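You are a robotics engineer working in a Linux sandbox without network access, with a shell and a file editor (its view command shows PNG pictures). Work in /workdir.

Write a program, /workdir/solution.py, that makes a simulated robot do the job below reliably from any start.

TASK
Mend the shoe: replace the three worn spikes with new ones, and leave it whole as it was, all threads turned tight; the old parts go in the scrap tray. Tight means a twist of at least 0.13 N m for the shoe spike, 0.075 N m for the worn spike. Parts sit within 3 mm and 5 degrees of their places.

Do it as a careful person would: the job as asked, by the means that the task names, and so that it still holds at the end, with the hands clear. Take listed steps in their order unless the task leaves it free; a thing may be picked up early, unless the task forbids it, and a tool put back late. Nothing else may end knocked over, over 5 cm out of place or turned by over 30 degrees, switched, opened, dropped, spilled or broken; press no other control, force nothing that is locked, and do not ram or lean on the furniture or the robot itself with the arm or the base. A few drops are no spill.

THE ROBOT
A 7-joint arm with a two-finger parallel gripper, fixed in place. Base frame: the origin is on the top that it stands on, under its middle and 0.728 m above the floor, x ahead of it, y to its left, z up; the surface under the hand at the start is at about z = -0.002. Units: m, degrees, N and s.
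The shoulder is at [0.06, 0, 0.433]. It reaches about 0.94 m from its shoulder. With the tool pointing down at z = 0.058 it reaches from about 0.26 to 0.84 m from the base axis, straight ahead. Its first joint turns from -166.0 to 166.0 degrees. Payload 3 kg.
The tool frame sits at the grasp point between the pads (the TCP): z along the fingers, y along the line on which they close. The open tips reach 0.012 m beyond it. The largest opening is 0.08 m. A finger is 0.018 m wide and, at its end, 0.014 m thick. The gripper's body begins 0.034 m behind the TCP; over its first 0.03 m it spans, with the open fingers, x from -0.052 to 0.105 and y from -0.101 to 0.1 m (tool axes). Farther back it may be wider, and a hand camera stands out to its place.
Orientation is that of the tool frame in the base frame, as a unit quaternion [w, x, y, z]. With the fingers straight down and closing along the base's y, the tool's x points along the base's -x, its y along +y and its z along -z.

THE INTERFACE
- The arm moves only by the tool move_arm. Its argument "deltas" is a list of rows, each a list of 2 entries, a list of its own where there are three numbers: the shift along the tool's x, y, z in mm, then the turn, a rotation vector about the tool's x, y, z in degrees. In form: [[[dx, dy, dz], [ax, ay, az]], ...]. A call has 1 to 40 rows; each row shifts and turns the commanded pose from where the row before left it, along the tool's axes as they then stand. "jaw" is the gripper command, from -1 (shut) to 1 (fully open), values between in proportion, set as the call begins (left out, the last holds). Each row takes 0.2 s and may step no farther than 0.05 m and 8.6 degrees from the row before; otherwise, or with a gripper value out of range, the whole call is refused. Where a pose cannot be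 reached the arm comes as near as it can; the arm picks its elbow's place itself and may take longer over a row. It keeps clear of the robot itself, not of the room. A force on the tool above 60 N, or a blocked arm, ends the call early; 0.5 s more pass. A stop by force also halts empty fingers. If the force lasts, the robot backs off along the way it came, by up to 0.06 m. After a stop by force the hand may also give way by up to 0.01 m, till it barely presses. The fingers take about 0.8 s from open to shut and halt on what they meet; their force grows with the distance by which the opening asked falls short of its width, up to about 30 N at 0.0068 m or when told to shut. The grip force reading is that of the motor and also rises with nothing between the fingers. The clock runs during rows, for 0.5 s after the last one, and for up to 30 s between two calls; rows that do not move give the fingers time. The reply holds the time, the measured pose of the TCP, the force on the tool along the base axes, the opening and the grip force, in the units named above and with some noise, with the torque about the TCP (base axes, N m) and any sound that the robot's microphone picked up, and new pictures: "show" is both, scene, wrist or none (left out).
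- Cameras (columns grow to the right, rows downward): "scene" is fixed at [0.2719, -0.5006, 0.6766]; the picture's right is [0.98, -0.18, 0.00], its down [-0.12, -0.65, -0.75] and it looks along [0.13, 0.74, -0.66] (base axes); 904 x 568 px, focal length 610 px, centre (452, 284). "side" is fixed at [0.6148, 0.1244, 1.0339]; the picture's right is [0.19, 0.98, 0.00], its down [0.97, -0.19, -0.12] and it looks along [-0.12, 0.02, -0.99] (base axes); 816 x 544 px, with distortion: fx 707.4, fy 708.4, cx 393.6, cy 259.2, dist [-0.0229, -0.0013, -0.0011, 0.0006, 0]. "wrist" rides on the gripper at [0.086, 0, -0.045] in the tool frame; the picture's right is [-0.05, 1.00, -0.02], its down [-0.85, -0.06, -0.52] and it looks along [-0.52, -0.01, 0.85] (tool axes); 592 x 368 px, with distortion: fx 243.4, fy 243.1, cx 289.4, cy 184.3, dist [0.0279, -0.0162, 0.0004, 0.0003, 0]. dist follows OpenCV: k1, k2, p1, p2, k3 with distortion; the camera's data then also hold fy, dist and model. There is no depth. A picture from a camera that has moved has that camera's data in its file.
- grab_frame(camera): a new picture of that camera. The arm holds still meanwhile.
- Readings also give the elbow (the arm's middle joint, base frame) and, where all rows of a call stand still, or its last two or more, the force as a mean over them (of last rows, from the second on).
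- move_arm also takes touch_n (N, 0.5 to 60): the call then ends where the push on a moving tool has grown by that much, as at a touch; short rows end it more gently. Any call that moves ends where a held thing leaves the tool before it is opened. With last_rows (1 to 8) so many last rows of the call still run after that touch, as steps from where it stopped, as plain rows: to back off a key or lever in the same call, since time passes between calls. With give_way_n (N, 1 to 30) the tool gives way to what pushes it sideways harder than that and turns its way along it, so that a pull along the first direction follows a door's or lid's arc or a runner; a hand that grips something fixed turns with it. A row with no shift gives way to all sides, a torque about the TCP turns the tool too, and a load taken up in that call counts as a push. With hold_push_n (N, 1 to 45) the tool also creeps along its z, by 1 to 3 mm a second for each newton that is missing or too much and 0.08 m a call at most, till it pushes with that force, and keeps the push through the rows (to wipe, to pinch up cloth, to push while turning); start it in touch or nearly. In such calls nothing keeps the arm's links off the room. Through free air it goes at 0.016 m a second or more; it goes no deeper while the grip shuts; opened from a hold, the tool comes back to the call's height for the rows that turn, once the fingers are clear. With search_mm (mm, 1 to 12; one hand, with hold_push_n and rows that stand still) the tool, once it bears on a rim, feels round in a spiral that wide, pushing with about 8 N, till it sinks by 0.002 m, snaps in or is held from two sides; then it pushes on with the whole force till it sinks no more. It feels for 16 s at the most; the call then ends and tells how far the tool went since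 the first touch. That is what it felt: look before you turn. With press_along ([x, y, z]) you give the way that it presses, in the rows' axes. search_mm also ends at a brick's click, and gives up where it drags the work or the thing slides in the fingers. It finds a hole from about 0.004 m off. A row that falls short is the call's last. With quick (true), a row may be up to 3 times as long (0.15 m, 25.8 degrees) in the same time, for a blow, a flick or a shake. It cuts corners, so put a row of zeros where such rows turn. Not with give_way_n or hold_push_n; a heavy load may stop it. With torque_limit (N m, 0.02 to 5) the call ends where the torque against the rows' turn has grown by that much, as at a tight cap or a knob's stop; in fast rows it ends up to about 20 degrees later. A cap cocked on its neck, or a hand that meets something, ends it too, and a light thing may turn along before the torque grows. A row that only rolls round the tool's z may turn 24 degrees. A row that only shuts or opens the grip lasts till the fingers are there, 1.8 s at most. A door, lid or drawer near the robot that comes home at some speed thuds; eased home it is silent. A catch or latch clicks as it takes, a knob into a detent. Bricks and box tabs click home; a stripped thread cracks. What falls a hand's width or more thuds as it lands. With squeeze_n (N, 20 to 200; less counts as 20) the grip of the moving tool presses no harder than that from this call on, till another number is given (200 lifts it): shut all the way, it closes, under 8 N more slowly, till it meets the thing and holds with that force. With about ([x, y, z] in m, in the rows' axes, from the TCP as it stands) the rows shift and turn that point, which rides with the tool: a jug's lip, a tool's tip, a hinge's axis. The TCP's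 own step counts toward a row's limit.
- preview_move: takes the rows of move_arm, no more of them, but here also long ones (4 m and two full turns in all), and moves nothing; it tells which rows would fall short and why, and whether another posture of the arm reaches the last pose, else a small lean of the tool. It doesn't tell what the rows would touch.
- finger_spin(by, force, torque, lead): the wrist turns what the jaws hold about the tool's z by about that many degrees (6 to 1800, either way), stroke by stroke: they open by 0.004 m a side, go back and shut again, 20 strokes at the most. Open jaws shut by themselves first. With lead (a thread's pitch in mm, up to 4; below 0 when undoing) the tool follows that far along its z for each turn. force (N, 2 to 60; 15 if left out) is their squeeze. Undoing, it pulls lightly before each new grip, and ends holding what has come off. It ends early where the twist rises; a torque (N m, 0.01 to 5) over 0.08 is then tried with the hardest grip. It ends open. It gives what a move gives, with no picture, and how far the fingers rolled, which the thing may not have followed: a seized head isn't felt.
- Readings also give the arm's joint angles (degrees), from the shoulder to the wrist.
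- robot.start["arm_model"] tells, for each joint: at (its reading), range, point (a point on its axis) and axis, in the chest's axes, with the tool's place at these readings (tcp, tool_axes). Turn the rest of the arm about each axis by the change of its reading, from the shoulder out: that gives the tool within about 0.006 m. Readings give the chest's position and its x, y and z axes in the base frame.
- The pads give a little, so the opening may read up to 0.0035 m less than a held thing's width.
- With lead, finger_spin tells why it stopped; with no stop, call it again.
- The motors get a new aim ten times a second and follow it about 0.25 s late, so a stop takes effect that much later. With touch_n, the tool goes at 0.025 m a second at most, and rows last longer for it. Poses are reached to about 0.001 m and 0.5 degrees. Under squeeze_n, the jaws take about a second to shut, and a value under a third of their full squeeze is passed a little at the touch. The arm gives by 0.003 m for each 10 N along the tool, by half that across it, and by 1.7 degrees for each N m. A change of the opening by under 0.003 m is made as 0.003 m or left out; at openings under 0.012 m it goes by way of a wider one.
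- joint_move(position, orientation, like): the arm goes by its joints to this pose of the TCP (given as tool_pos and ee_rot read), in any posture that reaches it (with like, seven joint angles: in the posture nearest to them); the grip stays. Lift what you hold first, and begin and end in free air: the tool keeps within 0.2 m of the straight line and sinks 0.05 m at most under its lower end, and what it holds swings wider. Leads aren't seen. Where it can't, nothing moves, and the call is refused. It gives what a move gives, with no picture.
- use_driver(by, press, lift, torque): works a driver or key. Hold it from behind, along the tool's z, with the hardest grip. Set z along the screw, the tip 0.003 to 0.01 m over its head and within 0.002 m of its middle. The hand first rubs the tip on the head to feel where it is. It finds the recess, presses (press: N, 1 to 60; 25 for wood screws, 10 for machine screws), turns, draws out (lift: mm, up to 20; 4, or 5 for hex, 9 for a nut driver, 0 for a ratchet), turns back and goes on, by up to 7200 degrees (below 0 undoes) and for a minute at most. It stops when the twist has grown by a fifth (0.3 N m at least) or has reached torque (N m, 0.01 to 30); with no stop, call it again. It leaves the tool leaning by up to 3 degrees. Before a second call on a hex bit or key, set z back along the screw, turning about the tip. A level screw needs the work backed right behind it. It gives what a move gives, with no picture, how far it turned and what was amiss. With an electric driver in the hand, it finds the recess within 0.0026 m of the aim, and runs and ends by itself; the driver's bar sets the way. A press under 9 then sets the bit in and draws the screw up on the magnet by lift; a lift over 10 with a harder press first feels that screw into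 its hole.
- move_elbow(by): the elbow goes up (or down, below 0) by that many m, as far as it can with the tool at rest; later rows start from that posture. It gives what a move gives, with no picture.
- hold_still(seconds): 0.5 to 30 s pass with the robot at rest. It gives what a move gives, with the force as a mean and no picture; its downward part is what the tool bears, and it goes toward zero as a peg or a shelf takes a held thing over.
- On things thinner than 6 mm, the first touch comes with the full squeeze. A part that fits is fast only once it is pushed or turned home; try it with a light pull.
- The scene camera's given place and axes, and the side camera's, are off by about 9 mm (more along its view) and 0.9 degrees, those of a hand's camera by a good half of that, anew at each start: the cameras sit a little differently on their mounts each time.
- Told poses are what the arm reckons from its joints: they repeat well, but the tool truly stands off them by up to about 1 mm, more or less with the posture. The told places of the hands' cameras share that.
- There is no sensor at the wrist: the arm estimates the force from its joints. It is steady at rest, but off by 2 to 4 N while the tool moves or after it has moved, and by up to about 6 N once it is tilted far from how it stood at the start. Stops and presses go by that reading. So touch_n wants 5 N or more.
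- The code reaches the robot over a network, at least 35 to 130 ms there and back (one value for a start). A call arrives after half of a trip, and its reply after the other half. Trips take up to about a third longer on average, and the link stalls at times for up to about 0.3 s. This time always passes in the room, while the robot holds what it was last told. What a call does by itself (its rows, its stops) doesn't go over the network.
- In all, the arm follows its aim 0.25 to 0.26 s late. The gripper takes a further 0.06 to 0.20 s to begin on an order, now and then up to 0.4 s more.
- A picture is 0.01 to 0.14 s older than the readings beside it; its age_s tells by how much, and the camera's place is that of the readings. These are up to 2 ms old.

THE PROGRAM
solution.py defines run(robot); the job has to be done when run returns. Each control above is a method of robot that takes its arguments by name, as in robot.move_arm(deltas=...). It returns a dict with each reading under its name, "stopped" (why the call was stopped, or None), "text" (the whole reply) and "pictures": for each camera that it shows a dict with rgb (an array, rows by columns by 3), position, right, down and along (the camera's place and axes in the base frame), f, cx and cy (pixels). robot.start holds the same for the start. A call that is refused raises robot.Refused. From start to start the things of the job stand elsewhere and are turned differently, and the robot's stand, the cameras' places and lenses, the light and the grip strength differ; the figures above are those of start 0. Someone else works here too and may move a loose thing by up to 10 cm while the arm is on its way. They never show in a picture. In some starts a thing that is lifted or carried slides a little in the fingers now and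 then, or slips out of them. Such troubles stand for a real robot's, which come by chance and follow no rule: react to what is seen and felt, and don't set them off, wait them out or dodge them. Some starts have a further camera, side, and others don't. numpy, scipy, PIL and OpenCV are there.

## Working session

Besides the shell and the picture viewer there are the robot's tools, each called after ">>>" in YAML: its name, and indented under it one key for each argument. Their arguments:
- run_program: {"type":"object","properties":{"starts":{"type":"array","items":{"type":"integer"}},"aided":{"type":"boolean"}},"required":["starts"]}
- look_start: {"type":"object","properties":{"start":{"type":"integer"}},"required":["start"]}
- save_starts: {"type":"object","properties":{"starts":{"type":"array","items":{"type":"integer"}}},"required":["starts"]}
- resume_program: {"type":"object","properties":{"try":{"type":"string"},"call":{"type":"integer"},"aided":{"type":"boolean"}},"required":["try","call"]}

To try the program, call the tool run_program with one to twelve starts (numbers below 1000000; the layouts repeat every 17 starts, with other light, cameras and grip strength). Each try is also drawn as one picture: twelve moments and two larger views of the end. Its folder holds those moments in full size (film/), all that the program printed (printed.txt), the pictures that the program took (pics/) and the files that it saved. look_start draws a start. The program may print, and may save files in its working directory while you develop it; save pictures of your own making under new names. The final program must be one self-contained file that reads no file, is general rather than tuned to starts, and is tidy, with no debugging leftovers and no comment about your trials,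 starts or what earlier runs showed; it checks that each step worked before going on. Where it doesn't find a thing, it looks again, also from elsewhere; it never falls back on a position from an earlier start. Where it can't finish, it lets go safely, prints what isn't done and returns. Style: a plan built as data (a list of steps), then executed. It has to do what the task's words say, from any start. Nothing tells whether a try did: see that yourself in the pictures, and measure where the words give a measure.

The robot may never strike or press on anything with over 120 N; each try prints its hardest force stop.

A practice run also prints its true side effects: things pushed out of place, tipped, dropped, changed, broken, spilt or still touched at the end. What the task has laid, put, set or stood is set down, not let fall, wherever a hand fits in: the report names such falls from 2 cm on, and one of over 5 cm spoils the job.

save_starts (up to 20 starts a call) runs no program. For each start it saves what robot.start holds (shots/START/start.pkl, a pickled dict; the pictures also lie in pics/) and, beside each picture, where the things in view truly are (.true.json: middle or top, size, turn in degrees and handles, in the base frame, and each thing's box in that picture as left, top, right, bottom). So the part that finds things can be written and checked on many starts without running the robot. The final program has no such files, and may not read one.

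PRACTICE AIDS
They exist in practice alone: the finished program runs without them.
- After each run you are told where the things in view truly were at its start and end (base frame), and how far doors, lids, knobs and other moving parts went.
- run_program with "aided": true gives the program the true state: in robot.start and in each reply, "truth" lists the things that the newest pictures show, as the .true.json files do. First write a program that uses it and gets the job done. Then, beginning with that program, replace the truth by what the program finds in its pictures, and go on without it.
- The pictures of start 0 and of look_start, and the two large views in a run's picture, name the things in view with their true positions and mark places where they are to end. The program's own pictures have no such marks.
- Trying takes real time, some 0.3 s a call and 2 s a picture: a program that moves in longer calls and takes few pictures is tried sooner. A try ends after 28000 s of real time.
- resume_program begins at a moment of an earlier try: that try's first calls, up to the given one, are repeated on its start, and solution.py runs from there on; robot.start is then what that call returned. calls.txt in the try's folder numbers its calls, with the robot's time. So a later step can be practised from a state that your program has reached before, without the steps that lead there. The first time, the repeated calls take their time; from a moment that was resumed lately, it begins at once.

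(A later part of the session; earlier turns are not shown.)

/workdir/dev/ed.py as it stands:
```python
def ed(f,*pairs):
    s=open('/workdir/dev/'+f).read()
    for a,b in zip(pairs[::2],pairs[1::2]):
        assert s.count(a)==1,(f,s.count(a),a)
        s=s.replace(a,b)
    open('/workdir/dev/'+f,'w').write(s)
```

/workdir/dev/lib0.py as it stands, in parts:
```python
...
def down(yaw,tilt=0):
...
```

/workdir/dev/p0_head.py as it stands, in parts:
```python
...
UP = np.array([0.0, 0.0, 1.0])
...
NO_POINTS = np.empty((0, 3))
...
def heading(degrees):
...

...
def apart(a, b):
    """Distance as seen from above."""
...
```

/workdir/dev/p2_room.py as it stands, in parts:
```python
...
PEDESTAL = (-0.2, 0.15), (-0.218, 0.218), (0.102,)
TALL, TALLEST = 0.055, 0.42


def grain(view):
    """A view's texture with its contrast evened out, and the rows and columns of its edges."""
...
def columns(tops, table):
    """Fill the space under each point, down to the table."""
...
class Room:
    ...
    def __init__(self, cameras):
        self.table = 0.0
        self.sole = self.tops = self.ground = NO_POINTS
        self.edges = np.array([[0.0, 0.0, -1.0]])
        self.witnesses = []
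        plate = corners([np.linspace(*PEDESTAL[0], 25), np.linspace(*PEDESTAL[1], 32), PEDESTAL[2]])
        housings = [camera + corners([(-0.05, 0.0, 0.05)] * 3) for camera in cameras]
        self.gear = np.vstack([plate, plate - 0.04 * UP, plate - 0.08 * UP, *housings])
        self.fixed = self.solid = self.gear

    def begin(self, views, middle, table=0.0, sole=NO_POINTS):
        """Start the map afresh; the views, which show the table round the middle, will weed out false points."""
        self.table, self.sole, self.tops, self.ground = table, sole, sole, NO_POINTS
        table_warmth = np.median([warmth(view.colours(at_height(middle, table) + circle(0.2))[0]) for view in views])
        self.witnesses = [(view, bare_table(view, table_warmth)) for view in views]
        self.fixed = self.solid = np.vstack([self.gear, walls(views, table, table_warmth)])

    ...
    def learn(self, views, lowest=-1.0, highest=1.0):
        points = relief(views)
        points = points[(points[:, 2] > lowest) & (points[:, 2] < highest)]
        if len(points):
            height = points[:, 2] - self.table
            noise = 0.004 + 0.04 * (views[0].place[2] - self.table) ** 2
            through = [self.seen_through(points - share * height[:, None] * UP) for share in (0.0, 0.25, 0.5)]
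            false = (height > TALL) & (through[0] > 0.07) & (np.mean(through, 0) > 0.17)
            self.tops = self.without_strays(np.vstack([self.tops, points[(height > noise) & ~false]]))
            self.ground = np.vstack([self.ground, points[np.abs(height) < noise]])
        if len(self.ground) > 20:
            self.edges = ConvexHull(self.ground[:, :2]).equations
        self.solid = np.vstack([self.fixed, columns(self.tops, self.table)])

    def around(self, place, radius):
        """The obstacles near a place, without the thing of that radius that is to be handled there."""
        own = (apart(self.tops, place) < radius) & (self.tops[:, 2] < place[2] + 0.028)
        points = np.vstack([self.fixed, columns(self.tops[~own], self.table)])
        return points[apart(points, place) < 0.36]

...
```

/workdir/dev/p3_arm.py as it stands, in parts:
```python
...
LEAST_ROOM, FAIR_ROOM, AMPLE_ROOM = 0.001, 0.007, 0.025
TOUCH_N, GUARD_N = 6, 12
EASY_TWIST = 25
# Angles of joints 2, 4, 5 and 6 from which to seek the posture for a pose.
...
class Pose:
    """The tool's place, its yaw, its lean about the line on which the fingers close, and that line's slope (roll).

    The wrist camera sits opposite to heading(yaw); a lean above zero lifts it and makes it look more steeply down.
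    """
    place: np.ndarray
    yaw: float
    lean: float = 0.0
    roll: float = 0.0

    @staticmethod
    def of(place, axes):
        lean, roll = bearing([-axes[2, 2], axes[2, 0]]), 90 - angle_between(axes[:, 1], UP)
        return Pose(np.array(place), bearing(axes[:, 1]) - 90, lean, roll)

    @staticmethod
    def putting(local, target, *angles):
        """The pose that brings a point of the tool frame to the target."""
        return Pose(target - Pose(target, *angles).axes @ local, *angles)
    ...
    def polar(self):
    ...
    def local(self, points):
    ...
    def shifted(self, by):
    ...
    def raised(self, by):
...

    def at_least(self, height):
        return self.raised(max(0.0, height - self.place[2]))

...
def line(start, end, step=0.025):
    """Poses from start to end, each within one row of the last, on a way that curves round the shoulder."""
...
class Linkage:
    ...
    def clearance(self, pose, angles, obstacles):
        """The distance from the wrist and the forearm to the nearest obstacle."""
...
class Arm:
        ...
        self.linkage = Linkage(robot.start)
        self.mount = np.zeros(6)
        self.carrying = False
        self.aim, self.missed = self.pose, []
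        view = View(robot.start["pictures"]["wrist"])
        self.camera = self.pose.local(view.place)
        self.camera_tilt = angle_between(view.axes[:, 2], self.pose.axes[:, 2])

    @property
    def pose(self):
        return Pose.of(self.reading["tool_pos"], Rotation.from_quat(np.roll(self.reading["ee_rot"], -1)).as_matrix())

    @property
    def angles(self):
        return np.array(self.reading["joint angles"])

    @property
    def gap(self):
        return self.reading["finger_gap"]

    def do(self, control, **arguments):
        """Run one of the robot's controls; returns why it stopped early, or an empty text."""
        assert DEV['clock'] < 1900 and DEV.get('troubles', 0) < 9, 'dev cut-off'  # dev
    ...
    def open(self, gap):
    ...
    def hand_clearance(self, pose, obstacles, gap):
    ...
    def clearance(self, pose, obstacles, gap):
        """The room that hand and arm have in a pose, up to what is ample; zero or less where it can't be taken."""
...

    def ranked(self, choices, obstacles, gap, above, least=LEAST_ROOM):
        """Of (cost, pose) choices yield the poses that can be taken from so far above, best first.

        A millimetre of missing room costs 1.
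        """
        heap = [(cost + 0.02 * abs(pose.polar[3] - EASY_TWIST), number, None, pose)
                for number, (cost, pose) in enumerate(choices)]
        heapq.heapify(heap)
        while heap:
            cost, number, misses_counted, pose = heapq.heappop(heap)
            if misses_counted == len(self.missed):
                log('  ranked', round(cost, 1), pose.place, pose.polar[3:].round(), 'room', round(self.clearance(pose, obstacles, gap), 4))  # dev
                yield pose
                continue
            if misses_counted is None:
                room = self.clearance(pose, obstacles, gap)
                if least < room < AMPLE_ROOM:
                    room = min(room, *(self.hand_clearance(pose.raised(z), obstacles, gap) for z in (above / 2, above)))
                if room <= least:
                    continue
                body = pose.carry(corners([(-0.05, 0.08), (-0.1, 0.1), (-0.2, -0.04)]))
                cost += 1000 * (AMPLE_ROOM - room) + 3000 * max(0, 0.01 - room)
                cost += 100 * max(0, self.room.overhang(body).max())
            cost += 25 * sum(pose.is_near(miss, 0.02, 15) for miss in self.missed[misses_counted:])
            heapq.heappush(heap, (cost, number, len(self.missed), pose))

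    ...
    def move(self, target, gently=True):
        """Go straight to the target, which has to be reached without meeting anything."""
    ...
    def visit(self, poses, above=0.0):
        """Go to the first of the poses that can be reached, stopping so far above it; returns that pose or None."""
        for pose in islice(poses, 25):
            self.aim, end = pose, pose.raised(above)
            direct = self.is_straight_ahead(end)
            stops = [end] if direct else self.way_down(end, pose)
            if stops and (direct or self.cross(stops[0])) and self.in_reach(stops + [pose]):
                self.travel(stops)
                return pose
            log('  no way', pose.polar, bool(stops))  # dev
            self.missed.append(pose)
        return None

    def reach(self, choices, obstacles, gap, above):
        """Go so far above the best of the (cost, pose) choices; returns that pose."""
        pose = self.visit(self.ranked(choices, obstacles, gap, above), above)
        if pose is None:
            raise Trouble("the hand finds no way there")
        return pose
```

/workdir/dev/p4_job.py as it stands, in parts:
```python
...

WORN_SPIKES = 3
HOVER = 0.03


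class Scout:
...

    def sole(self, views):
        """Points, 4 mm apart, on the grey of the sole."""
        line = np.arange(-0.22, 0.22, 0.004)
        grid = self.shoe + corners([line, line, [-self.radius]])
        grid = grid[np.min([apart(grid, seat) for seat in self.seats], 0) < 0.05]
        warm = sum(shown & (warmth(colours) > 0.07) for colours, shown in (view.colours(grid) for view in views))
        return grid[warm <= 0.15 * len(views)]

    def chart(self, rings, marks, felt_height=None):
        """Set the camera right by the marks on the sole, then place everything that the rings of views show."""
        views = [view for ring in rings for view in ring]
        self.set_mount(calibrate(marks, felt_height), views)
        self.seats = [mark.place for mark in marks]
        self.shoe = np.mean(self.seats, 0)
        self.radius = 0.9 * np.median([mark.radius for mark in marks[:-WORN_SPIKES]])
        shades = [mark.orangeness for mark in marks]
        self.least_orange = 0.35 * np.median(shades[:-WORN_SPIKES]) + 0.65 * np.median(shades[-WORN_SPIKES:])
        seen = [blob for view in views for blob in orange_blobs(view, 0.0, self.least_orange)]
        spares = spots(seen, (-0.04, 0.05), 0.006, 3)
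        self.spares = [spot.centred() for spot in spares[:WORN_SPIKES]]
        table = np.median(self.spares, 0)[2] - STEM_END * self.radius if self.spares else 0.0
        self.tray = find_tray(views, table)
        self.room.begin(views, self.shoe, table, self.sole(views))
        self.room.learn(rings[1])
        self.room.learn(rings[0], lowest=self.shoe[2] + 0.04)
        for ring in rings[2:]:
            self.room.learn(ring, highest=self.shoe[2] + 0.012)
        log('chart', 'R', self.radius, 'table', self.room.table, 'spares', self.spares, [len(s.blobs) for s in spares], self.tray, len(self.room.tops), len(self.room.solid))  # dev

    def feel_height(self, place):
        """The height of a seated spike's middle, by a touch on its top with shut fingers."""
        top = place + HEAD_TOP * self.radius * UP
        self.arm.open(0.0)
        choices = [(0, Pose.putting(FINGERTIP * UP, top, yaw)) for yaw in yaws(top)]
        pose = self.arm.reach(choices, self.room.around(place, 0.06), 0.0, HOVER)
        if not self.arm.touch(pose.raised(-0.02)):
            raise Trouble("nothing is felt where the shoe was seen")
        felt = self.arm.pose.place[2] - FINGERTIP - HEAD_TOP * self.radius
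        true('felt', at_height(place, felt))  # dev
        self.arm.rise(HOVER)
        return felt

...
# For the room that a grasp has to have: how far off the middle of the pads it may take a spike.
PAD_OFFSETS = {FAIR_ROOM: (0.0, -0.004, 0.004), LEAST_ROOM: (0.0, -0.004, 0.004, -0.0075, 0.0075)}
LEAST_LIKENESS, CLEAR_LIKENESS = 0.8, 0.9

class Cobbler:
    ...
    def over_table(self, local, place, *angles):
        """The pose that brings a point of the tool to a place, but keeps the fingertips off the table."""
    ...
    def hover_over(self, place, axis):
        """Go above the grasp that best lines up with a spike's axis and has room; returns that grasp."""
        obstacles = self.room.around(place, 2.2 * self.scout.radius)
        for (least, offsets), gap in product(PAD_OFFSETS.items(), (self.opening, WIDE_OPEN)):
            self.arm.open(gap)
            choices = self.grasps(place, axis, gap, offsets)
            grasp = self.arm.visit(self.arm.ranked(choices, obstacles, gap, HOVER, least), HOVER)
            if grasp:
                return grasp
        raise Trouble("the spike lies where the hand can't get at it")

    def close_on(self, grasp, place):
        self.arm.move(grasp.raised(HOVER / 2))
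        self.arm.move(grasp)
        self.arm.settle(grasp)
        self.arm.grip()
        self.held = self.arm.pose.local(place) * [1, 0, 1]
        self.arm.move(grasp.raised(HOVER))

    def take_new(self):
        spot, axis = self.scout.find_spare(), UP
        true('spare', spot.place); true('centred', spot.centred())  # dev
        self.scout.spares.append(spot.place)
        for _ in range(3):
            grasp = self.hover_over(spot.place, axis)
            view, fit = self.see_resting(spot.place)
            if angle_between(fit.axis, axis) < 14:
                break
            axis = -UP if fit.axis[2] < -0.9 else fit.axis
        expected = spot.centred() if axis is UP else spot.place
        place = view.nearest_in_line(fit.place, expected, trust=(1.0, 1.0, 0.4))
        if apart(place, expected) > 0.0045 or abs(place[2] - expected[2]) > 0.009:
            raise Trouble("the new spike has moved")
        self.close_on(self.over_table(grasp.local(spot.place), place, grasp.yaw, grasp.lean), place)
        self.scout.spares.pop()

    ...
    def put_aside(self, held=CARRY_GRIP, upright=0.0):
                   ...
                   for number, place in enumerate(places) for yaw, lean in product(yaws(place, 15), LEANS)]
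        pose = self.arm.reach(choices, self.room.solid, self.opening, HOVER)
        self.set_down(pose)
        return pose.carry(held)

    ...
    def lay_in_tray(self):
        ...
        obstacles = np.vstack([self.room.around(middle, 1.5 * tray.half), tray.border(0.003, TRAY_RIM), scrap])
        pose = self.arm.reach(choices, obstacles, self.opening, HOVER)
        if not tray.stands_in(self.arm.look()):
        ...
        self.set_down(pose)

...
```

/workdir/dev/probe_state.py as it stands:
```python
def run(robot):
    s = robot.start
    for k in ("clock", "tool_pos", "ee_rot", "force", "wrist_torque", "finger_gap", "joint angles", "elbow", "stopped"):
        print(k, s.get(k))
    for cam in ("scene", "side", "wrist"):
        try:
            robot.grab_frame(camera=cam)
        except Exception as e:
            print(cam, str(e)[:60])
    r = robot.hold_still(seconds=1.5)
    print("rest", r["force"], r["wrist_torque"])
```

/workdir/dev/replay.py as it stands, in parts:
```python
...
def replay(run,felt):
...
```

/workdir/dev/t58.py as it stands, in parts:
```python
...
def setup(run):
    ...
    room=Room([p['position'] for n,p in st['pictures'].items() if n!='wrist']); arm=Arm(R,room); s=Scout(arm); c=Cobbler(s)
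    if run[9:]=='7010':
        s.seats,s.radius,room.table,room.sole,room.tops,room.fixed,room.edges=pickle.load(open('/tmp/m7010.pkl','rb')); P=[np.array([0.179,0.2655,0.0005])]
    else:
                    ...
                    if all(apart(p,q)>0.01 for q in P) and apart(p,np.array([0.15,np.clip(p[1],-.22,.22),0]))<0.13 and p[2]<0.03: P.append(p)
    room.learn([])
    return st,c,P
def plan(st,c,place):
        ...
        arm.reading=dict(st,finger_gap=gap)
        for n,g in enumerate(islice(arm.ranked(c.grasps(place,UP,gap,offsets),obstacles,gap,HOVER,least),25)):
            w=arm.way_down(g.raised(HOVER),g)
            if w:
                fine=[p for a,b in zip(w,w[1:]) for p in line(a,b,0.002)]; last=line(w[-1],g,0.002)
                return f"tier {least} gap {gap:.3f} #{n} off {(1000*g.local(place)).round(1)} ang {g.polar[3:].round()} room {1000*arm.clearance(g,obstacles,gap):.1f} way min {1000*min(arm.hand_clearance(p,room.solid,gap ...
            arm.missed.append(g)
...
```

>>> run_program:
  starts: [8007,8008,8009,8011,8013,8014,8015,8016,8018,8020,8021,8022]

```text
start 8007: the program ran to its end; ended at 1096 s after 509 calls; force stops 0; side effects: none; picture: runs/044_start8007/film.png
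truly, at the start (base frame, m): shoe spike middle [0.456, 0.077, 0.126], turned -140.0 degrees; shoe spike middle [0.403, -0.151, 0.004], turned 35.0 degrees; shoe spike middle [0.503, 0.085, 0.126], turned -140.0 degrees; shoe spike middle [0.507, 0.15, 0.126], turned -140.0 degrees; shoe spike middle [0.536, 0.115, 0.126], turned -140.0 degrees; shoe spike middle [0.329, 0.197, 0.004], turned -67.0 degrees; shoe spike middle [0.339, 0.119, 0.004], turned -105.0 degrees; worn spike middle [0.593, 0.22, 0.126], turned -140.0 degrees; worn spike middle [0.471, 0.123, 0.126], turned -140.0 degrees; worn spike middle [0.621, 0.187, 0.126], turned -140.0 degrees; spike scrap top [0.669, 0.345, 0.001], turned -130.0 degrees
truly, at the end (base frame, m): shoe spike middle [0.456, 0.077, 0.126], turned -140.0 degrees; shoe spike middle [0.593, 0.22, 0.126], turned 140.0 degrees; shoe spike middle [0.503, 0.085, 0.126], turned -140.0 degrees; shoe spike middle [0.507, 0.15, 0.126], turned -140.0 degrees; shoe spike middle [0.536, 0.115, 0.126], turned -139.0 degrees; shoe spike middle [0.471, 0.123, 0.126], turned -32.0 degrees; shoe spike middle [0.621, 0.187, 0.126], turned -26.0 degrees; worn spike middle [0.647, 0.332, 0.008], turned -111.0 degrees; worn spike middle [0.683, 0.368, 0.008], turned -89.0 degrees; worn spike middle [0.67, 0.345, 0.008], turned -48.0 degrees; spike scrap top [0.669, 0.345, 0.001], turned -130.0 degrees; spike block middle [0.379, -0.016, 0.004], turned -84.0 degrees
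The shoe is mended.

start 8008: the program ran to its end; ended at 1052 s after 485 calls; force stops 0; side effects: none; picture: runs/044_start8008/film.png
truly, at the start (base frame, m): shoe spike middle [0.331, -0.208, -0.001], turned -14.0 degrees; shoe spike middle [0.616, -0.196, 0.152], turned -50.0 degrees; shoe spike middle [0.553, -0.309, -0.001], turned -73.0 degrees; shoe spike middle [0.581, -0.151, 0.152], turned -50.0 degrees; shoe spike middle [0.843, -0.07, -0.001], turned 154.0 degrees; shoe spike middle [0.493, -0.043, 0.152], turned -50.0 degrees; shoe spike middle [0.534, -0.008, 0.152], turned -50.0 degrees; worn spike middle [0.673, -0.215, 0.152], turned -50.0 degrees; worn spike middle [0.626, -0.113, 0.152], turned -50.0 degrees; worn spike middle [0.664, -0.155, 0.152], turned -50.0 degrees; spike scrap top [0.404, 0.134, -0.004], turned -34.0 degrees
truly, at the end (base frame, m): shoe spike middle [0.626, -0.113, 0.152], turned 6.0 degrees; shoe spike middle [0.616, -0.196, 0.152], turned -49.0 degrees; shoe spike middle [0.664, -0.155, 0.152], turned -50.0 degrees; shoe spike middle [0.581, -0.151, 0.152], turned -49.0 degrees; shoe spike middle [0.673, -0.215, 0.152], turned 169.0 degrees; shoe spike middle [0.493, -0.043, 0.152], turned -48.0 degrees; shoe spike middle [0.534, -0.008, 0.152], turned -49.0 degrees; worn spike middle [0.403, 0.136, 0.004], turned 31.0 degrees; worn spike middle [0.431, 0.121, 0.004], turned -60.0 degrees; worn spike middle [0.388, 0.108, 0.004], turned 37.0 degrees; spike scrap top [0.404, 0.135, -0.004], turned -34.0 degrees; scrap tray middle [0.404, 0.135, 0.004], turned -34.0 degrees
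The shoe is mended.

start 8009: the program ran to its end; ended at 1104 s after 557 calls; force stops 0; side effects: none; picture: runs/044_start8009/film.png
truly, at the start (base frame, m): shoe spike middle [0.353, -0.521, 0.131], turned -84.0 degrees; shoe spike middle [0.552, -0.647, 0.003], turned -140.0 degrees; shoe spike middle [0.374, -0.475, 0.131], turned -84.0 degrees; shoe spike middle [0.319, -0.434, 0.131], turned -84.0 degrees; shoe spike middle [0.084, -0.332, 0.003], turned 27.0 degrees; shoe spike middle [0.308, -0.318, 0.131], turned -84.0 degrees; shoe spike middle [0.274, -0.565, 0.003], turned 101.0 degrees; worn spike middle [0.322, -0.481, 0.131], turned -84.0 degrees; worn spike middle [0.367, -0.429, 0.131], turned -84.0 degrees; worn spike middle [0.352, -0.313, 0.131], turned -84.0 degrees; spike scrap top [0.407, -0.219, 0.0], turned -105.0 degrees; lid middle [0.557, 0.076, 0.177], turned -59.0 degrees; air freshener can middle [0.557, 0.076, 0.089], turned -59.0 degrees; scrap tray middle [0.407, -0.219, 0.007], turned -105.0 degrees
truly, at the end (base frame, m): 
The shoe is mended.

start 8011: the program ran to its end; ended at 1120 s after 548 calls; force stops 0; side effects: none; picture: runs/044_start8011/film.png
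truly, at the start (base frame, m): shoe spike middle [0.349, 0.378, 0.143], turned -84.0 degrees; shoe spike middle [0.455, 0.479, 0.0], turned 105.0 degrees; shoe spike middle [0.374, 0.43, 0.143], turned -84.0 degrees; shoe spike middle [0.312, 0.477, 0.143], turned -84.0 degrees; shoe spike middle [0.366, 0.482, 0.143], turned -84.0 degrees; shoe spike middle [0.212, 0.183, 0.0], turned -100.0 degrees; shoe spike middle [0.4, 0.186, 0.0], turned 1.0 degrees; worn spike middle [0.315, 0.424, 0.143], turned -84.0 degrees; worn spike middle [0.301, 0.608, 0.143], turned -84.0 degrees; worn spike middle [0.352, 0.613, 0.143], turned -84.0 degrees; spike scrap top [0.238, 0.791, -0.004], turned -122.0 degrees
truly, at the end (base frame, m): shoe spike middle [0.349, 0.378, 0.143], turned -84.0 degrees; shoe spike middle [0.315, 0.424, 0.143], turned 114.0 degrees; shoe spike middle [0.374, 0.43, 0.143], turned -84.0 degrees; shoe spike middle [0.312, 0.477, 0.143], turned -84.0 degrees; shoe spike middle [0.366, 0.482, 0.143], turned -84.0 degrees; shoe spike middle [0.352, 0.613, 0.143], turned -100.0 degrees; shoe spike middle [0.301, 0.608, 0.143], turned 116.0 degrees; worn spike middle [0.253, 0.767, 0.005], turned -110.0 degrees; worn spike middle [0.239, 0.795, 0.004], turned -174.0 degrees; worn spike middle [0.225, 0.77, 0.004], turned 161.0 degrees; spike scrap top [0.238, 0.793, -0.004], turned -122.0 degrees; spike block middle [0.34, 0.299, 0.0], turned -53.0 degrees
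The shoe is mended.

start 8013: the program ran to its end; ended at 1408 s after 659 calls; force stops 0; side effects: none; picture: runs/044_start8013/film.png
truly, at the start (base frame, m): shoe spike middle [0.199, 0.34, 0.141], turned -131.0 degrees; shoe spike middle [0.209, 0.396, 0.141], turned -131.0 degrees; shoe spike middle [0.073, 0.351, 0.0], turned -63.0 degrees; shoe spike middle [0.244, 0.433, 0.141], turned -131.0 degrees; shoe spike middle [0.034, 0.323, 0.0], turned -144.0 degrees; shoe spike middle [0.179, 0.266, 0.0], turned -146.0 degrees; shoe spike middle [0.369, 0.497, 0.141], turned -131.0 degrees; worn spike middle [0.331, 0.529, 0.141], turned -131.0 degrees; worn spike middle [0.253, 0.357, 0.141], turned -131.0 degrees; worn spike middle [0.285, 0.398, 0.141], turned -131.0 degrees; spike scrap top [0.414, 0.636, -0.004], turned -140.0 degrees
truly, at the end (base frame, m): shoe spike middle [0.199, 0.34, 0.141], turned -131.0 degrees; shoe spike middle [0.209, 0.396, 0.141], turned -130.0 degrees; shoe spike middle [0.253, 0.357, 0.141], turned 42.0 degrees; shoe spike middle [0.244, 0.433, 0.141], turned -131.0 degrees; shoe spike middle [0.331, 0.529, 0.141], turned 129.0 degrees; shoe spike middle [0.179, 0.266, 0.0], turned -146.0 degrees; shoe spike middle [0.369, 0.497, 0.141], turned -131.0 degrees; worn spike middle [0.414, 0.638, 0.004], turned -2.0 degrees; worn spike middle [0.398, 0.665, 0.004], turned -89.0 degrees; worn spike middle [0.44, 0.653, 0.004], turned -157.0 degrees; spike scrap top [0.415, 0.637, -0.004], turned -140.0 degrees; scrap tray middle [0.415, 0.637, 0.004], turned -140.0 degrees
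start new spike 3 in its thread: the arm did not get to its place (out of reach)
start new spike 3 in its thread: the arm did not get to its place (out of reach)
start new spike 3 in its thread: the arm did not get to its place (out of reach)
start new spike 3 in its thread: the arm did not get to its place (stopped in row 3: the force on the tool changed by as much as was asked; the commanded pose now lies on the row's line, as far along as the tool got)
start new spike 3 in its thread: the arm did not get to its place (stopped in row 3: the force on the tool changed by as much as was asked; the commanded pose now lies on the row's line, as far along as the tool got)
start new spike 3 in its thread: the arm did not get to its place (stopped in row 3: the force on the tool changed by as much as was asked; the commanded pose now lies on the row's line, as far along as the tool got)
start new spike 3 in its thread: the arm did not get to its place (out of reach)
start new spike 3 in its thread: the arm did not get to its place (stopped in row 3: the force on the tool changed by as much as was asked; the commanded pose now lies on the row's line, as far along as the tool got)
Not done: start new spike 3 in its thread; turn new spike 3 tight

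start 8014: the program ran to its end; ended at 1156 s after 548 calls; force stops 0; side effects: none; picture: runs/044_start8014/film.png
truly, at the start (base frame, m): shoe spike middle [0.246, 0.323, 0.143], turned -95.0 degrees; shoe spike middle [0.472, 0.207, 0.005], turned 99.0 degrees; shoe spike middle [0.278, 0.367, 0.143], turned -95.0 degrees; shoe spike middle [0.116, 0.418, 0.005], turned -137.0 degrees; shoe spike middle [0.507, 0.406, 0.005], turned -71.0 degrees; shoe spike middle [0.24, 0.548, 0.143], turned -95.0 degrees; shoe spike middle [0.289, 0.544, 0.143], turned -95.0 degrees; worn spike middle [0.281, 0.418, 0.143], turned -95.0 degrees; worn spike middle [0.228, 0.423, 0.143], turned -95.0 degrees; worn spike middle [0.222, 0.372, 0.143], turned -95.0 degrees; spike scrap top [0.262, 0.722, 0.002], turned -61.0 degrees; spike block middle [0.234, 0.12, 0.005], turned -19.0 degrees
truly, at the end (base frame, m): shoe spike middle [0.246, 0.323, 0.143], turned -94.0 degrees; shoe spike middle [0.222, 0.372, 0.143], turned 127.0 degrees; shoe spike middle [0.278, 0.367, 0.143], turned -94.0 degrees; shoe spike middle [0.228, 0.423, 0.143], turned -22.0 degrees; shoe spike middle [0.281, 0.418, 0.143], turned -21.0 degrees; shoe spike middle [0.24, 0.548, 0.143], turned -95.0 degrees; shoe spike middle [0.289, 0.544, 0.143], turned -94.0 degrees; worn spike middle [0.276, 0.701, 0.009], turned -17.0 degrees; worn spike middle [0.262, 0.725, 0.009], turned -10.0 degrees; worn spike middle [0.288, 0.74, 0.009], turned -110.0 degrees; spike scrap top [0.262, 0.724, 0.002], turned -61.0 degrees; scrap tray middle [0.262, 0.724, 0.009], turned -61.0 degrees
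The shoe is mended.

start 8015: the program ran to its end; ended at 1155 s after 570 calls; force stops 0; side effects: none; picture: runs/044_start8015/film.png
truly, at the start (base frame, m): shoe spike middle [0.362, 0.359, 0.133], turned -90.0 degrees; shoe spike middle [0.335, 0.404, 0.133], turned -90.0 degrees; shoe spike middle [0.389, 0.403, 0.133], turned -90.0 degrees; shoe spike middle [0.337, 0.452, 0.133], turned -90.0 degrees; shoe spike middle [0.281, 0.503, 0.003], turned -108.0 degrees; shoe spike middle [0.251, 0.168, 0.003], turned 69.0 degrees; shoe spike middle [0.441, 0.14, 0.003], turned 180.0 degrees; worn spike middle [0.387, 0.451, 0.133], turned -90.0 degrees; worn spike middle [0.34, 0.571, 0.133], turned -90.0 degrees; worn spike middle [0.386, 0.57, 0.133], turned -90.0 degrees; spike scrap top [0.281, 0.74, -0.001], turned -83.0 degrees
truly, at the end (base frame, m): shoe spike middle [0.362, 0.359, 0.133], turned -90.0 degrees; shoe spike middle [0.335, 0.404, 0.133], turned -90.0 degrees; shoe spike middle [0.389, 0.403, 0.133], turned -89.0 degrees; shoe spike middle [0.337, 0.452, 0.133], turned -90.0 degrees; shoe spike middle [0.386, 0.57, 0.133], turned 91.0 degrees; shoe spike middle [0.387, 0.451, 0.133], turned 108.0 degrees; shoe spike middle [0.34, 0.571, 0.133], turned -26.0 degrees; worn spike middle [0.254, 0.743, 0.006], turned 115.0 degrees; worn spike middle [0.281, 0.742, 0.006], turned -157.0 degrees; worn spike middle [0.281, 0.714, 0.006], turned -158.0 degrees; spike scrap top [0.281, 0.742, -0.001], turned -83.0 degrees; spike block middle [0.377, 0.248, 0.002], turned 56.0 degrees; scrap tray middle [0.281, 0.742, 0.006], turned -83.0 degrees
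The shoe is mended.

start 8016: the program ran to its end; ended at 1195 s after 566 calls; force stops 0; side effects: none; picture: runs/044_start8016/film.png
truly, at the start (base frame, m): shoe spike middle [0.228, 0.308, 0.14], turned -131.0 degrees; shoe spike middle [0.237, 0.362, 0.14], turned -131.0 degrees; shoe spike middle [0.281, 0.325, 0.14], turned -131.0 degrees; shoe spike middle [0.272, 0.4, 0.14], turned -131.0 degrees; shoe spike middle [0.295, 0.221, 0.001], turned -165.0 degrees; shoe spike middle [0.081, 0.409, 0.001], turned 96.0 degrees; shoe spike middle [0.404, 0.36, 0.001], turned -178.0 degrees; worn spike middle [0.313, 0.365, 0.14], turned -131.0 degrees; worn spike middle [0.356, 0.495, 0.14], turned -131.0 degrees; worn spike middle [0.394, 0.463, 0.14], turned -131.0 degrees; spike scrap top [0.539, 0.604, -0.003], turned -144.0 degrees
truly, at the end (base frame, m): shoe spike middle [0.228, 0.308, 0.14], turned -129.0 degrees; shoe spike middle [0.237, 0.362, 0.14], turned -130.0 degrees; shoe spike middle [0.281, 0.325, 0.14], turned -130.0 degrees; shoe spike middle [0.272, 0.4, 0.14], turned -130.0 degrees; shoe spike middle [0.313, 0.365, 0.14], turned -119.0 degrees; shoe spike middle [0.356, 0.495, 0.14], turned 125.0 degrees; shoe spike middle [0.394, 0.463, 0.14], turned 168.0 degrees; worn spike middle [0.554, 0.581, 0.005], turned -43.0 degrees; worn spike middle [0.539, 0.606, 0.005], turned -133.0 degrees; worn spike middle [0.514, 0.592, 0.005], turned -140.0 degrees; spike scrap top [0.54, 0.605, -0.003], turned -143.0 degrees; spike block middle [0.148, 0.161, 0.0], turned 96.0 degrees
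The shoe is mended.

start 8018: the program ran to its end; ended at 1120 s after 559 calls; force stops 0; side effects: none; picture: runs/044_start8018/film.png
truly, at the start (base frame, m): shoe spike middle [0.467, 0.404, 0.152], turned 2.0 degrees; shoe spike middle [0.417, 0.37, 0.152], turned 2.0 degrees; shoe spike middle [0.729, 0.318, -0.001], turned 7.0 degrees; shoe spike middle [0.361, 0.37, 0.152], turned 2.0 degrees; shoe spike middle [0.672, 0.42, -0.001], turned -58.0 degrees; shoe spike middle [0.684, 0.514, -0.001], turned -59.0 degrees; shoe spike middle [0.219, 0.421, 0.152], turned 2.0 degrees; worn spike middle [0.358, 0.429, 0.152], turned 2.0 degrees; worn spike middle [0.414, 0.433, 0.152], turned 2.0 degrees; worn spike middle [0.221, 0.367, 0.152], turned 2.0 degrees; spike scrap top [0.036, 0.465, -0.004], turned 14.0 degrees; scrap tray middle [0.036, 0.465, 0.004], turned 14.0 degrees
truly, at the end (base frame, m): shoe spike middle [0.467, 0.404, 0.152], turned 3.0 degrees; shoe spike middle [0.417, 0.37, 0.152], turned 2.0 degrees; shoe spike middle [0.358, 0.429, 0.152], turned -177.0 degrees; shoe spike middle [0.361, 0.37, 0.152], turned 2.0 degrees; shoe spike middle [0.221, 0.367, 0.152], turned 140.0 degrees; shoe spike middle [0.414, 0.433, 0.152], turned 155.0 degrees; shoe spike middle [0.219, 0.421, 0.152], turned 3.0 degrees; worn spike middle [0.035, 0.466, 0.004], turned 28.0 degrees; worn spike middle [0.067, 0.466, 0.004], turned 26.0 degrees; worn spike middle [0.004, 0.465, 0.004], turned 9.0 degrees; spike scrap top [0.036, 0.465, -0.004], turned 14.0 degrees; scrap tray middle [0.036, 0.465, 0.004], turned 14.0 degrees
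The shoe is mended.

start 8020: the program ran to its end; ended at 1158 s after 536 calls; force stops 0; side effects: none; picture: runs/044_start8020/film.png
truly, at the start (base frame, m): shoe spike middle [0.548, 0.431, 0.146], turned 6.0 degrees; shoe spike middle [0.654, 0.554, 0.004], turned 105.0 degrees; shoe spike middle [0.437, 0.543, 0.004], turned 154.0 degrees; shoe spike middle [0.452, 0.393, 0.146], turned 6.0 degrees; shoe spike middle [0.446, 0.447, 0.146], turned 6.0 degrees; shoe spike middle [0.323, 0.381, 0.146], turned 6.0 degrees; shoe spike middle [0.479, 0.598, 0.004], turned 64.0 degrees; worn spike middle [0.504, 0.397, 0.146], turned 6.0 degrees; worn spike middle [0.498, 0.455, 0.146], turned 6.0 degrees; worn spike middle [0.318, 0.431, 0.146], turned 6.0 degrees; spike scrap top [0.132, 0.414, 0.001], turned 22.0 degrees; scrap tray middle [0.132, 0.414, 0.009], turned 22.0 degrees; lid middle [-0.135, 0.632, 0.209], turned -17.0 degrees
truly, at the end (base frame, m): shoe spike middle [0.548, 0.431, 0.146], turned 6.0 degrees; shoe spike middle [0.498, 0.455, 0.146], turned 124.0 degrees; shoe spike middle [0.504, 0.397, 0.146], turned 1.0 degrees; shoe spike middle [0.452, 0.393, 0.146], turned 6.0 degrees; shoe spike middle [0.446, 0.447, 0.146], turned 6.0 degrees; shoe spike middle [0.323, 0.381, 0.146], turned 6.0 degrees; shoe spike middle [0.318, 0.431, 0.146], turned 136.0 degrees; worn spike middle [0.146, 0.389, 0.009], turned 78.0 degrees; worn spike middle [0.116, 0.441, 0.009], turned 80.0 degrees; worn spike middle [0.131, 0.416, 0.009], turned 60.0 degrees; spike scrap top [0.132, 0.414, 0.001], turned 22.0 degrees; spike block middle [0.66, 0.376, 0.022], turned 147.0 degrees
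The shoe is mended.

start 8021: the program ran to its end; ended at 1181 s after 605 calls; force stops 0; side effects: none; picture: runs/044_start8021/film.png
truly, at the start (base frame, m): shoe spike middle [0.243, 0.699, 0.004], turned -81.0 degrees; shoe spike middle [0.24, 0.388, 0.132], turned -134.0 degrees; shoe spike middle [0.278, 0.35, 0.132], turned -134.0 degrees; shoe spike middle [0.274, 0.42, 0.132], turned -134.0 degrees; shoe spike middle [0.171, 0.309, 0.004], turned -179.0 degrees; shoe spike middle [0.289, 0.272, 0.004], turned 39.0 degrees; shoe spike middle [0.391, 0.472, 0.132], turned -134.0 degrees; worn spike middle [0.228, 0.338, 0.132], turned -134.0 degrees; worn spike middle [0.358, 0.503, 0.132], turned -134.0 degrees; worn spike middle [0.31, 0.386, 0.132], turned -134.0 degrees; spike scrap top [0.5, 0.627, 0.001], turned -134.0 degrees; spike block middle [0.114, 0.22, 0.003], turned -80.0 degrees
truly, at the end (base frame, m): shoe spike middle [0.358, 0.503, 0.132], turned 31.0 degrees; shoe spike middle [0.24, 0.388, 0.132], turned -134.0 degrees; shoe spike middle [0.278, 0.35, 0.132], turned -134.0 degrees; shoe spike middle [0.274, 0.42, 0.132], turned -134.0 degrees; shoe spike middle [0.228, 0.338, 0.132], turned -154.0 degrees; shoe spike middle [0.31, 0.386, 0.133], turned 93.0 degrees; shoe spike middle [0.391, 0.472, 0.132], turned -134.0 degrees; worn spike middle [0.515, 0.604, 0.007], turned 174.0 degrees; worn spike middle [0.501, 0.627, 0.007], turned 136.0 degrees; worn spike middle [0.478, 0.642, 0.007], turned -152.0 degrees; spike scrap top [0.501, 0.628, 0.001], turned -134.0 degrees; spike block middle [0.114, 0.22, 0.003], turned -80.0 degrees
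The shoe is mended.

start 8022: the program ran to its end; ended at 1291 s after 620 calls; force stops 0; side effects: none; picture: runs/044_start8022/film.png
truly, at the start (base frame, m): shoe spike middle [0.466, 0.228, 0.13], turned -5.0 degrees; shoe spike middle [0.614, 0.29, 0.004], turned 137.0 degrees; shoe spike middle [0.397, 0.103, 0.004], turned -128.0 degrees; shoe spike middle [0.376, 0.212, 0.13], turned -5.0 degrees; shoe spike middle [0.646, 0.147, 0.004], turned -140.0 degrees; shoe spike middle [0.261, 0.225, 0.13], turned -5.0 degrees; shoe spike middle [0.265, 0.269, 0.13], turned -5.0 degrees; worn spike middle [0.38, 0.26, 0.13], turned -5.0 degrees; worn spike middle [0.421, 0.206, 0.13], turned -5.0 degrees; worn spike middle [0.426, 0.258, 0.13], turned -5.0 degrees; spike scrap top [0.279, 0.106, 0.001], turned -104.0 degrees
truly, at the end (base frame, m): shoe spike middle [0.466, 0.228, 0.13], turned -5.0 degrees; shoe spike middle [0.426, 0.258, 0.13], turned -146.0 degrees; shoe spike middle [0.38, 0.26, 0.13], turned -86.0 degrees; shoe spike middle [0.376, 0.212, 0.13], turned -4.0 degrees; shoe spike middle [0.421, 0.206, 0.13], turned -14.0 degrees; shoe spike middle [0.261, 0.225, 0.13], turned -5.0 degrees; shoe spike middle [0.265, 0.269, 0.13], turned -5.0 degrees; worn spike middle [0.279, 0.081, 0.008], turned 41.0 degrees; worn spike middle [0.293, 0.13, 0.008], turned 46.0 degrees; worn spike middle [0.279, 0.107, 0.008], turned 20.0 degrees; spike scrap top [0.279, 0.106, 0.001], turned -104.0 degrees; spike block middle [0.613, 0.337, 0.02], turned 157.0 degrees; scrap tray middle [0.279, 0.106, 0.008], turned -104.0 degrees
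start new spike 1 in its thread: the new spike is not where it was expected
The shoe is mended.
```

```bash
cd /workdir; awk '$2>760 && $2<1200 && $4!="preview_move" {printf "%s:%.1f%s ", $1,$2-p,substr($4,1,1)} {p=$2}' runs/044_start8013/calls.txt | fold -w 220
```

```text
369:6.9m 370:0.7m 371:0.1g 372:1.3m 373:4.3m 374:0.7m 375:1.0m 376:1.3m 377:6.9m 378:1.4m 379:1.7j 381:0.7m 382:0.1g 384:2.2m 385:0.8m 386:0.0g 388:2.1m 389:0.8m 390:0.0g 392:2.2m 393:0.7m 394:0.1g 396:2.2m 397:0.8m 398:
0.0g 399:3.1j 401:0.7m 402:0.1g 403:12.4j 405:0.7m 406:0.1g 408:2.1m 409:0.8m 410:0.0g 412:2.2m 413:0.7m 414:0.0g 416:2.2m 417:0.7m 418:0.1g 419:5.2m 420:3.8m 421:6.4m 422:32.4j 424:4.6m 425:2.9m 426:1.8m 427:1.7m 428:1.
4m 429:2.6j 431:0.8m 432:0.0g 434:2.2m 435:0.7m 436:0.0g 438:2.2m 439:0.7m 440:0.1g 442:2.2m 443:0.7m 444:0.0g 445:6.0m 446:3.8m 447:7.1m 448:23.0j 450:4.6m 451:3.0m 452:1.9m 453:1.9m 454:1.3m 455:2.6j 457:0.8m 458:0.0g 
460:2.2m 461:0.7m 462:0.1g 464:2.2m 465:0.7m 466:0.1g 468:2.2m 469:0.7m 470:0.0g 471:5.5m 472:3.7m 473:6.2m 474:29.7j 476:4.7m 477:2.9m 478:2.3m 479:1.7m 480:1.4m 481:2.5j 483:0.8m 484:0.0g 486:2.2m 487:0.7m 488:0.0g 490
:2.2m 491:0.7m 492:0.1g 494:2.2m 495:0.8m 496:0.0g 497:5.5m 498:3.8m 499:6.2m 500:6.0j 502:4.1m 503:2.6m 504:1.6m 506:4.1m 507:0.8m 508:0.0g 510:2.2m 511:0.8m 512:0.0g 514:2.1m 515:0.8m 516:0.0g 518:2.2m 519:0.7m 520:0.1
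g 521:5.7m 522:3.8m 523:6.2m 524:6.4j 526:4.2m 527:2.6m 528:1.5m 530:4.2m 531:0.8m 532:0.0g 534:2.1m 535:0.8m 536:0.0g 538:2.2m 539:0.7m 540:0.0g 542:2.2m 543:0.7m 544:0.1g 545:5.4m 546:3.9m 547:6.5m 548:6.3j 550:4.1m 55
1:2.6m 552:1.6m 554:4.2m 555:0.7m 556:0.1g 558:2.1m 559:0.8m 560:0.0g 562:2.1m 563:0.8m 564:0.0g 566:2.2m 567:0.7m 568:0.1g 569:5.4m 570:4.1m 571:6.0m 572:22.2j 
```

>>> save_starts:
  starts: [8013]

```text
shots/8013: start.pkl, pics/000_scene.true.json, pics/000_wrist.true.json, pics/000_side.true.json
```

```bash
cd /workdir && cp dev/probe_state.py solution.py
```

```text
(no output)
```

>>> resume_program:
  try: "044_start8013"
  call: 503

```text
start 8013: the program ran to its end; ended at 1059 s after 4 calls; force stops 0; side effects: the hand isn't clear of spike; picture: runs/046_start8013/film.png
truly, at the start (base frame, m): shoe spike middle [0.199, 0.34, 0.141], turned -131.0 degrees; shoe spike middle [0.209, 0.396, 0.141], turned -131.0 degrees; shoe spike middle [0.073, 0.351, 0.0], turned -63.0 degrees; shoe spike middle [0.244, 0.433, 0.141], turned -131.0 degrees; shoe spike middle [0.034, 0.323, 0.0], turned -144.0 degrees; shoe spike middle [0.179, 0.266, 0.0], turned -146.0 degrees; shoe spike middle [0.369, 0.497, 0.141], turned -131.0 degrees; worn spike middle [0.331, 0.529, 0.141], turned -131.0 degrees; worn spike middle [0.253, 0.357, 0.141], turned -131.0 degrees; worn spike middle [0.285, 0.398, 0.141], turned -131.0 degrees; spike scrap top [0.414, 0.636, -0.004], turned -140.0 degrees
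truly, at the end (base frame, m): shoe spike middle [0.199, 0.34, 0.141], turned -131.0 degrees; shoe spike middle [0.209, 0.396, 0.141], turned -131.0 degrees; shoe spike middle [0.253, 0.357, 0.141], turned 42.0 degrees; shoe spike middle [0.244, 0.433, 0.141], turned -131.0 degrees; shoe spike middle [0.331, 0.529, 0.141], turned 129.0 degrees; shoe spike middle [0.179, 0.266, 0.0], turned -146.0 degrees; shoe spike middle [0.369, 0.497, 0.141], turned -131.0 degrees; worn spike middle [0.414, 0.638, 0.004], turned -2.0 degrees; worn spike middle [0.398, 0.665, 0.004], turned -89.0 degrees; worn spike middle [0.44, 0.653, 0.004], turned -157.0 degrees; spike scrap top [0.415, 0.637, -0.004], turned -140.0 degrees; spike block middle [0.13, 0.182, 0.0], turned 19.0 degrees; scrap tray middle [0.415, 0.637, 0.004], turned -140.0 degrees
clock 1056.5
tool_pos [0.1783, 0.2653, 0.0859]
ee_rot [-0.015, 0.744, -0.668, -0.016]
force [1.5, -0.1, -0.9]
wrist_torque [-0.11, 0.31, 0.08]
finger_gap 0.0333
joint angles [63.5, 25.7, 0.1, 168.8, -4.8, -16.7, -28.0]
elbow [0.1541, 0.1891, 0.6819]
stopped stopped in row 3: the force on the tool changed by as much as was asked; the commanded pose now lies on the row's line, as far along as the tool got
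rest [1.5, -0.2, -0.5] [-0.1, 0.29, 0.13]
```

```bash
cd /workdir && cp dev/final_v5.py solution.py && R=$(ls -dt runs/* | head -1) && echo $R && ls $R/pics
```

```text
runs/046_start8013
551_scene.json
551_scene.png
552_side.json
552_side.png
553_wrist.json
553_wrist.png
```

```bash
cd /workdir/dev && mkdir -p v5parts && cp -n p[0-4]_*.py v5parts/ && cat > /tmp/e.py <<'EOF'
from ed import ed
ed('p2_room.py',
"        self.sole = self.tops = self.ground = NO_POINTS\n","        self.sole = self.tops = self.ground = NO_POINTS\n        self.middle = self.toe = None\n",
"    def begin(self, views, middle, table=0.0, sole=NO_POINTS):","    def begin(self, views, middle, table=0.0, sole=NO_POINTS, toe=None):",
"        self.table, self.sole, self.tops, self.ground = table, sole, sole, NO_POINTS\n","        self.table, self.sole, self.tops, self.ground = table, sole, sole, NO_POINTS\n        self.middle, self.toe = middle, toe\n",
"        self.solid = np.vstack([self.fixed, columns(self.tops, self.table)])\n",
'''        self.solid = self.obstacles(self.tops)

    def obstacles(self, tops):
        """The fixed things and the space under the tops, but for the hollow under the shoe's toe."""
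        points = columns(tops, self.table)
        if self.toe is not None:
            underside = self.toe[2] - TOE_DEPTH + TOE_SLOPE * (apart(points, self.middle) - apart(self.toe, self.middle))
            hollow = (apart(points, self.toe) < 0.04) & (points[:, 2] > self.table + 0.03)
            points[hollow, 2] = np.maximum(points[:, 2], underside)[hollow]
        return np.vstack([self.fixed, points])
''',
"        points = np.vstack([self.fixed, columns(self.tops[~own], self.table)])\n","        points = self.obstacles(self.tops[~own])\n",
"TALL, TALLEST = 0.055, 0.42\n","TALL, TALLEST = 0.055, 0.42\n# How deep the shoe reaches under its foremost spike, and how it tapers toward the tip.\nTOE_DEPTH, TAPER = 0.047, 0.55\n",
"TOE_SLOPE","TAPER")
ed('p3_arm.py',
"TOUCH_N, GUARD_N = 6, 12\n","HOVER = 0.03\nTOUCH_N, GUARD_N = 6, 12\n",
"makes it look more steeply down.\n","makes it look more steeply down.\n    A pose under an overhang is entered from a place that lies off it by its sidestep, along heading(yaw).\n",
"    roll: float = 0.0\n","    roll: float = 0.0\n    sidestep: float = 0.0\n",
"    def at_least(self, height):",
'''    def entry(self, above):
        """The pose so far above this one on the way in or out."""
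        return self.shifted(above * UP + min(1.0, 2 * above / HOVER) * self.sidestep * heading(self.yaw))

    def at_least(self, height):''',
'''    def ranked(self, choices, obstacles, gap, above, least=LEAST_ROOM):
        """Of (cost, pose) choices yield the poses that can be taken from so far above, best first.

        A millimetre of missing room costs 1.
        """
''','''    def best_entry(self, pose, obstacles, gap, least, sidesteps):
        """The pose with the sidestep that leaves it the most room, and that room; None if not above the least."""
        most, best = self.clearance(pose, obstacles, gap), None
        for option in (replace(pose, sidestep=sidestep) for sidestep in sidesteps):
            if most <= least:
                break
            room = min(most, *(self.hand_clearance(option.entry(HOVER / n), obstacles, gap) for n in (1, 2, 4)))
            if room > least:
                best, least = (option, room), room + 0.001
        return best

    def ranked(self, choices, obstacles, gap, least=LEAST_ROOM, sidesteps=(0.0,)):
        """Of (cost, pose) choices yield the possible poses, best first; a millimetre of missing room costs 1."""
''',
'''                room = self.clearance(pose, obstacles, gap)
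                if least < room < AMPLE_ROOM:
                    room = min(room, *(self.hand_clearance(pose.raised(z), obstacles, gap) for z in (above / 2, above)))
                if room <= least:
                    continue
''','''                entry = self.best_entry(pose, obstacles, gap, least, sidesteps)
                if entry is None:
                    continue
                pose, room = entry
''',
"self.aim, end = pose, pose.raised(above)","self.aim, end = pose, pose.entry(above)",
'''    def reach(self, choices, obstacles, gap, above):
        """Go so far above the best of the (cost, pose) choices; returns that pose."""
        pose = self.visit(self.ranked(choices, obstacles, gap, above), above)
''','''    def reach(self, choices, obstacles, gap):
        """Hover over the best of the (cost, pose) choices; returns that pose."""
        pose = self.visit(self.ranked(choices, obstacles, gap), HOVER)
''',
"pose.polar[3:].round(), 'room',","pose.polar[3:].round(), 'side', pose.sidestep, 'room',")
ed('p4_job.py',
"WORN_SPIKES = 3\nHOVER = 0.03\n","WORN_SPIKES = 3\n",
"self.room.around(place, 0.06), 0.0, HOVER)","self.room.around(place, 0.06), 0.0)",
"self.room.solid, self.opening, HOVER)","self.room.solid, self.opening)",
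"self.arm.reach(choices, obstacles, self.opening, HOVER)","self.arm.reach(choices, obstacles, self.opening)",
"self.arm.ranked(choices, obstacles, gap, HOVER, least)","self.arm.ranked(choices, obstacles, gap, least, SIDESTEPS)",
"PAD_OFFSETS = {FAIR_ROOM: (0.0, -0.004, 0.004), LEAST_ROOM: (0.0, -0.004, 0.004, -0.0075, 0.0075)}\n",
"PAD_OFFSETS = {FAIR_ROOM: (0.0, -0.004, 0.004), FAIR_ROOM / 2: (0.0, -0.004, 0.004),\n               LEAST_ROOM: (0.0, -0.004, 0.004, -0.0075, 0.0075)}\nSIDESTEPS = 0.0, -0.005, 0.005, -0.01, 0.01, -0.015, 0.015\n",
"        self.arm.move(grasp.raised(HOVER / 2))\n","        self.arm.move(grasp.entry(HOVER / 2))\n",
"        self.arm.move(grasp.raised(HOVER))\n","        self.arm.move(grasp.entry(HOVER / 2))\n        self.arm.move(grasp.entry(HOVER))\n",
"        self.close_on(self.over_table(grasp.local(spot.place), place, grasp.yaw, grasp.lean), place)\n",
"        aimed = self.over_table(grasp.local(spot.place), place, grasp.yaw, grasp.lean)\n        self.close_on(replace(grasp, place=aimed.place), place)\n",
"        self.room.begin(views, self.shoe, table, self.sole(views))\n","        self.room.begin(views, self.shoe, table, self.sole(views), self.toe)\n",
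"    def sole(self, views):",
'''    @property
    def toe(self):
        """The foremost seat: it lies farthest from those of the heel, which stand apart from the rest."""
        heel = max(self.seats, key=lambda seat: np.median(apart(self.seats, seat)))
        return max(self.seats, key=lambda seat: apart(seat, heel))

    def sole(self, views):''')
EOF
export PYTHONPATH=.:$PYTHONPATH OMP_NUM_THREADS=1; grep -q "def best_entry" p3_arm.py || python /tmp/e.py
cat > t61.py <<'EOF'
from replay import *
import sys,p4_job,p1_vis
for run,felt in zip(sys.argv[1::2],sys.argv[2::2]):
    s,V=replay(run,float(felt)); r=s.room
    pickle.dump((s.seats,s.radius,r.table,r.sole,r.tops,r.fixed,r.edges),open(f'/tmp/m{run[9:]}.pkl','wb'))
EOF
(python t61.py 044_start8013 0.141 > /dev/null & python t61.py 035_start6007 0.141 >/dev/null; wait); ls /tmp/m*.pkl
python - <<'EOF'
s=open('t58.py').read()
s=s.replace("if run[9:]=='7010':","if not glob.glob(f'../runs/{run}/room.pkl'):").replace("open('/tmp/m7010.pkl','rb')","open(f'/tmp/m{run[9:]}.pkl','rb')")
s=s.replace("    room.learn([])","    room.middle,room.toe=np.mean(s.seats,0),s.toe\n    room.learn([])") if 'room.toe' not in s else s
s=s.replace("obstacles,gap,HOVER,least),25)","obstacles,gap,least,SIDESTEPS),25)").replace("g.raised(HOVER)","g.entry(HOVER)").replace("last=line(w[-1],g,0.002)","last=[g.entry(z) for z in np.linspace(0,HOVER,16)]").replace("#{n} off","#{n} side {g.sidestep} off")
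open('t58.py','w').write(s)
EOF
```

```text
/tmp/m6007.pkl
/tmp/m7010.pkl
/tmp/m8013.pkl
```

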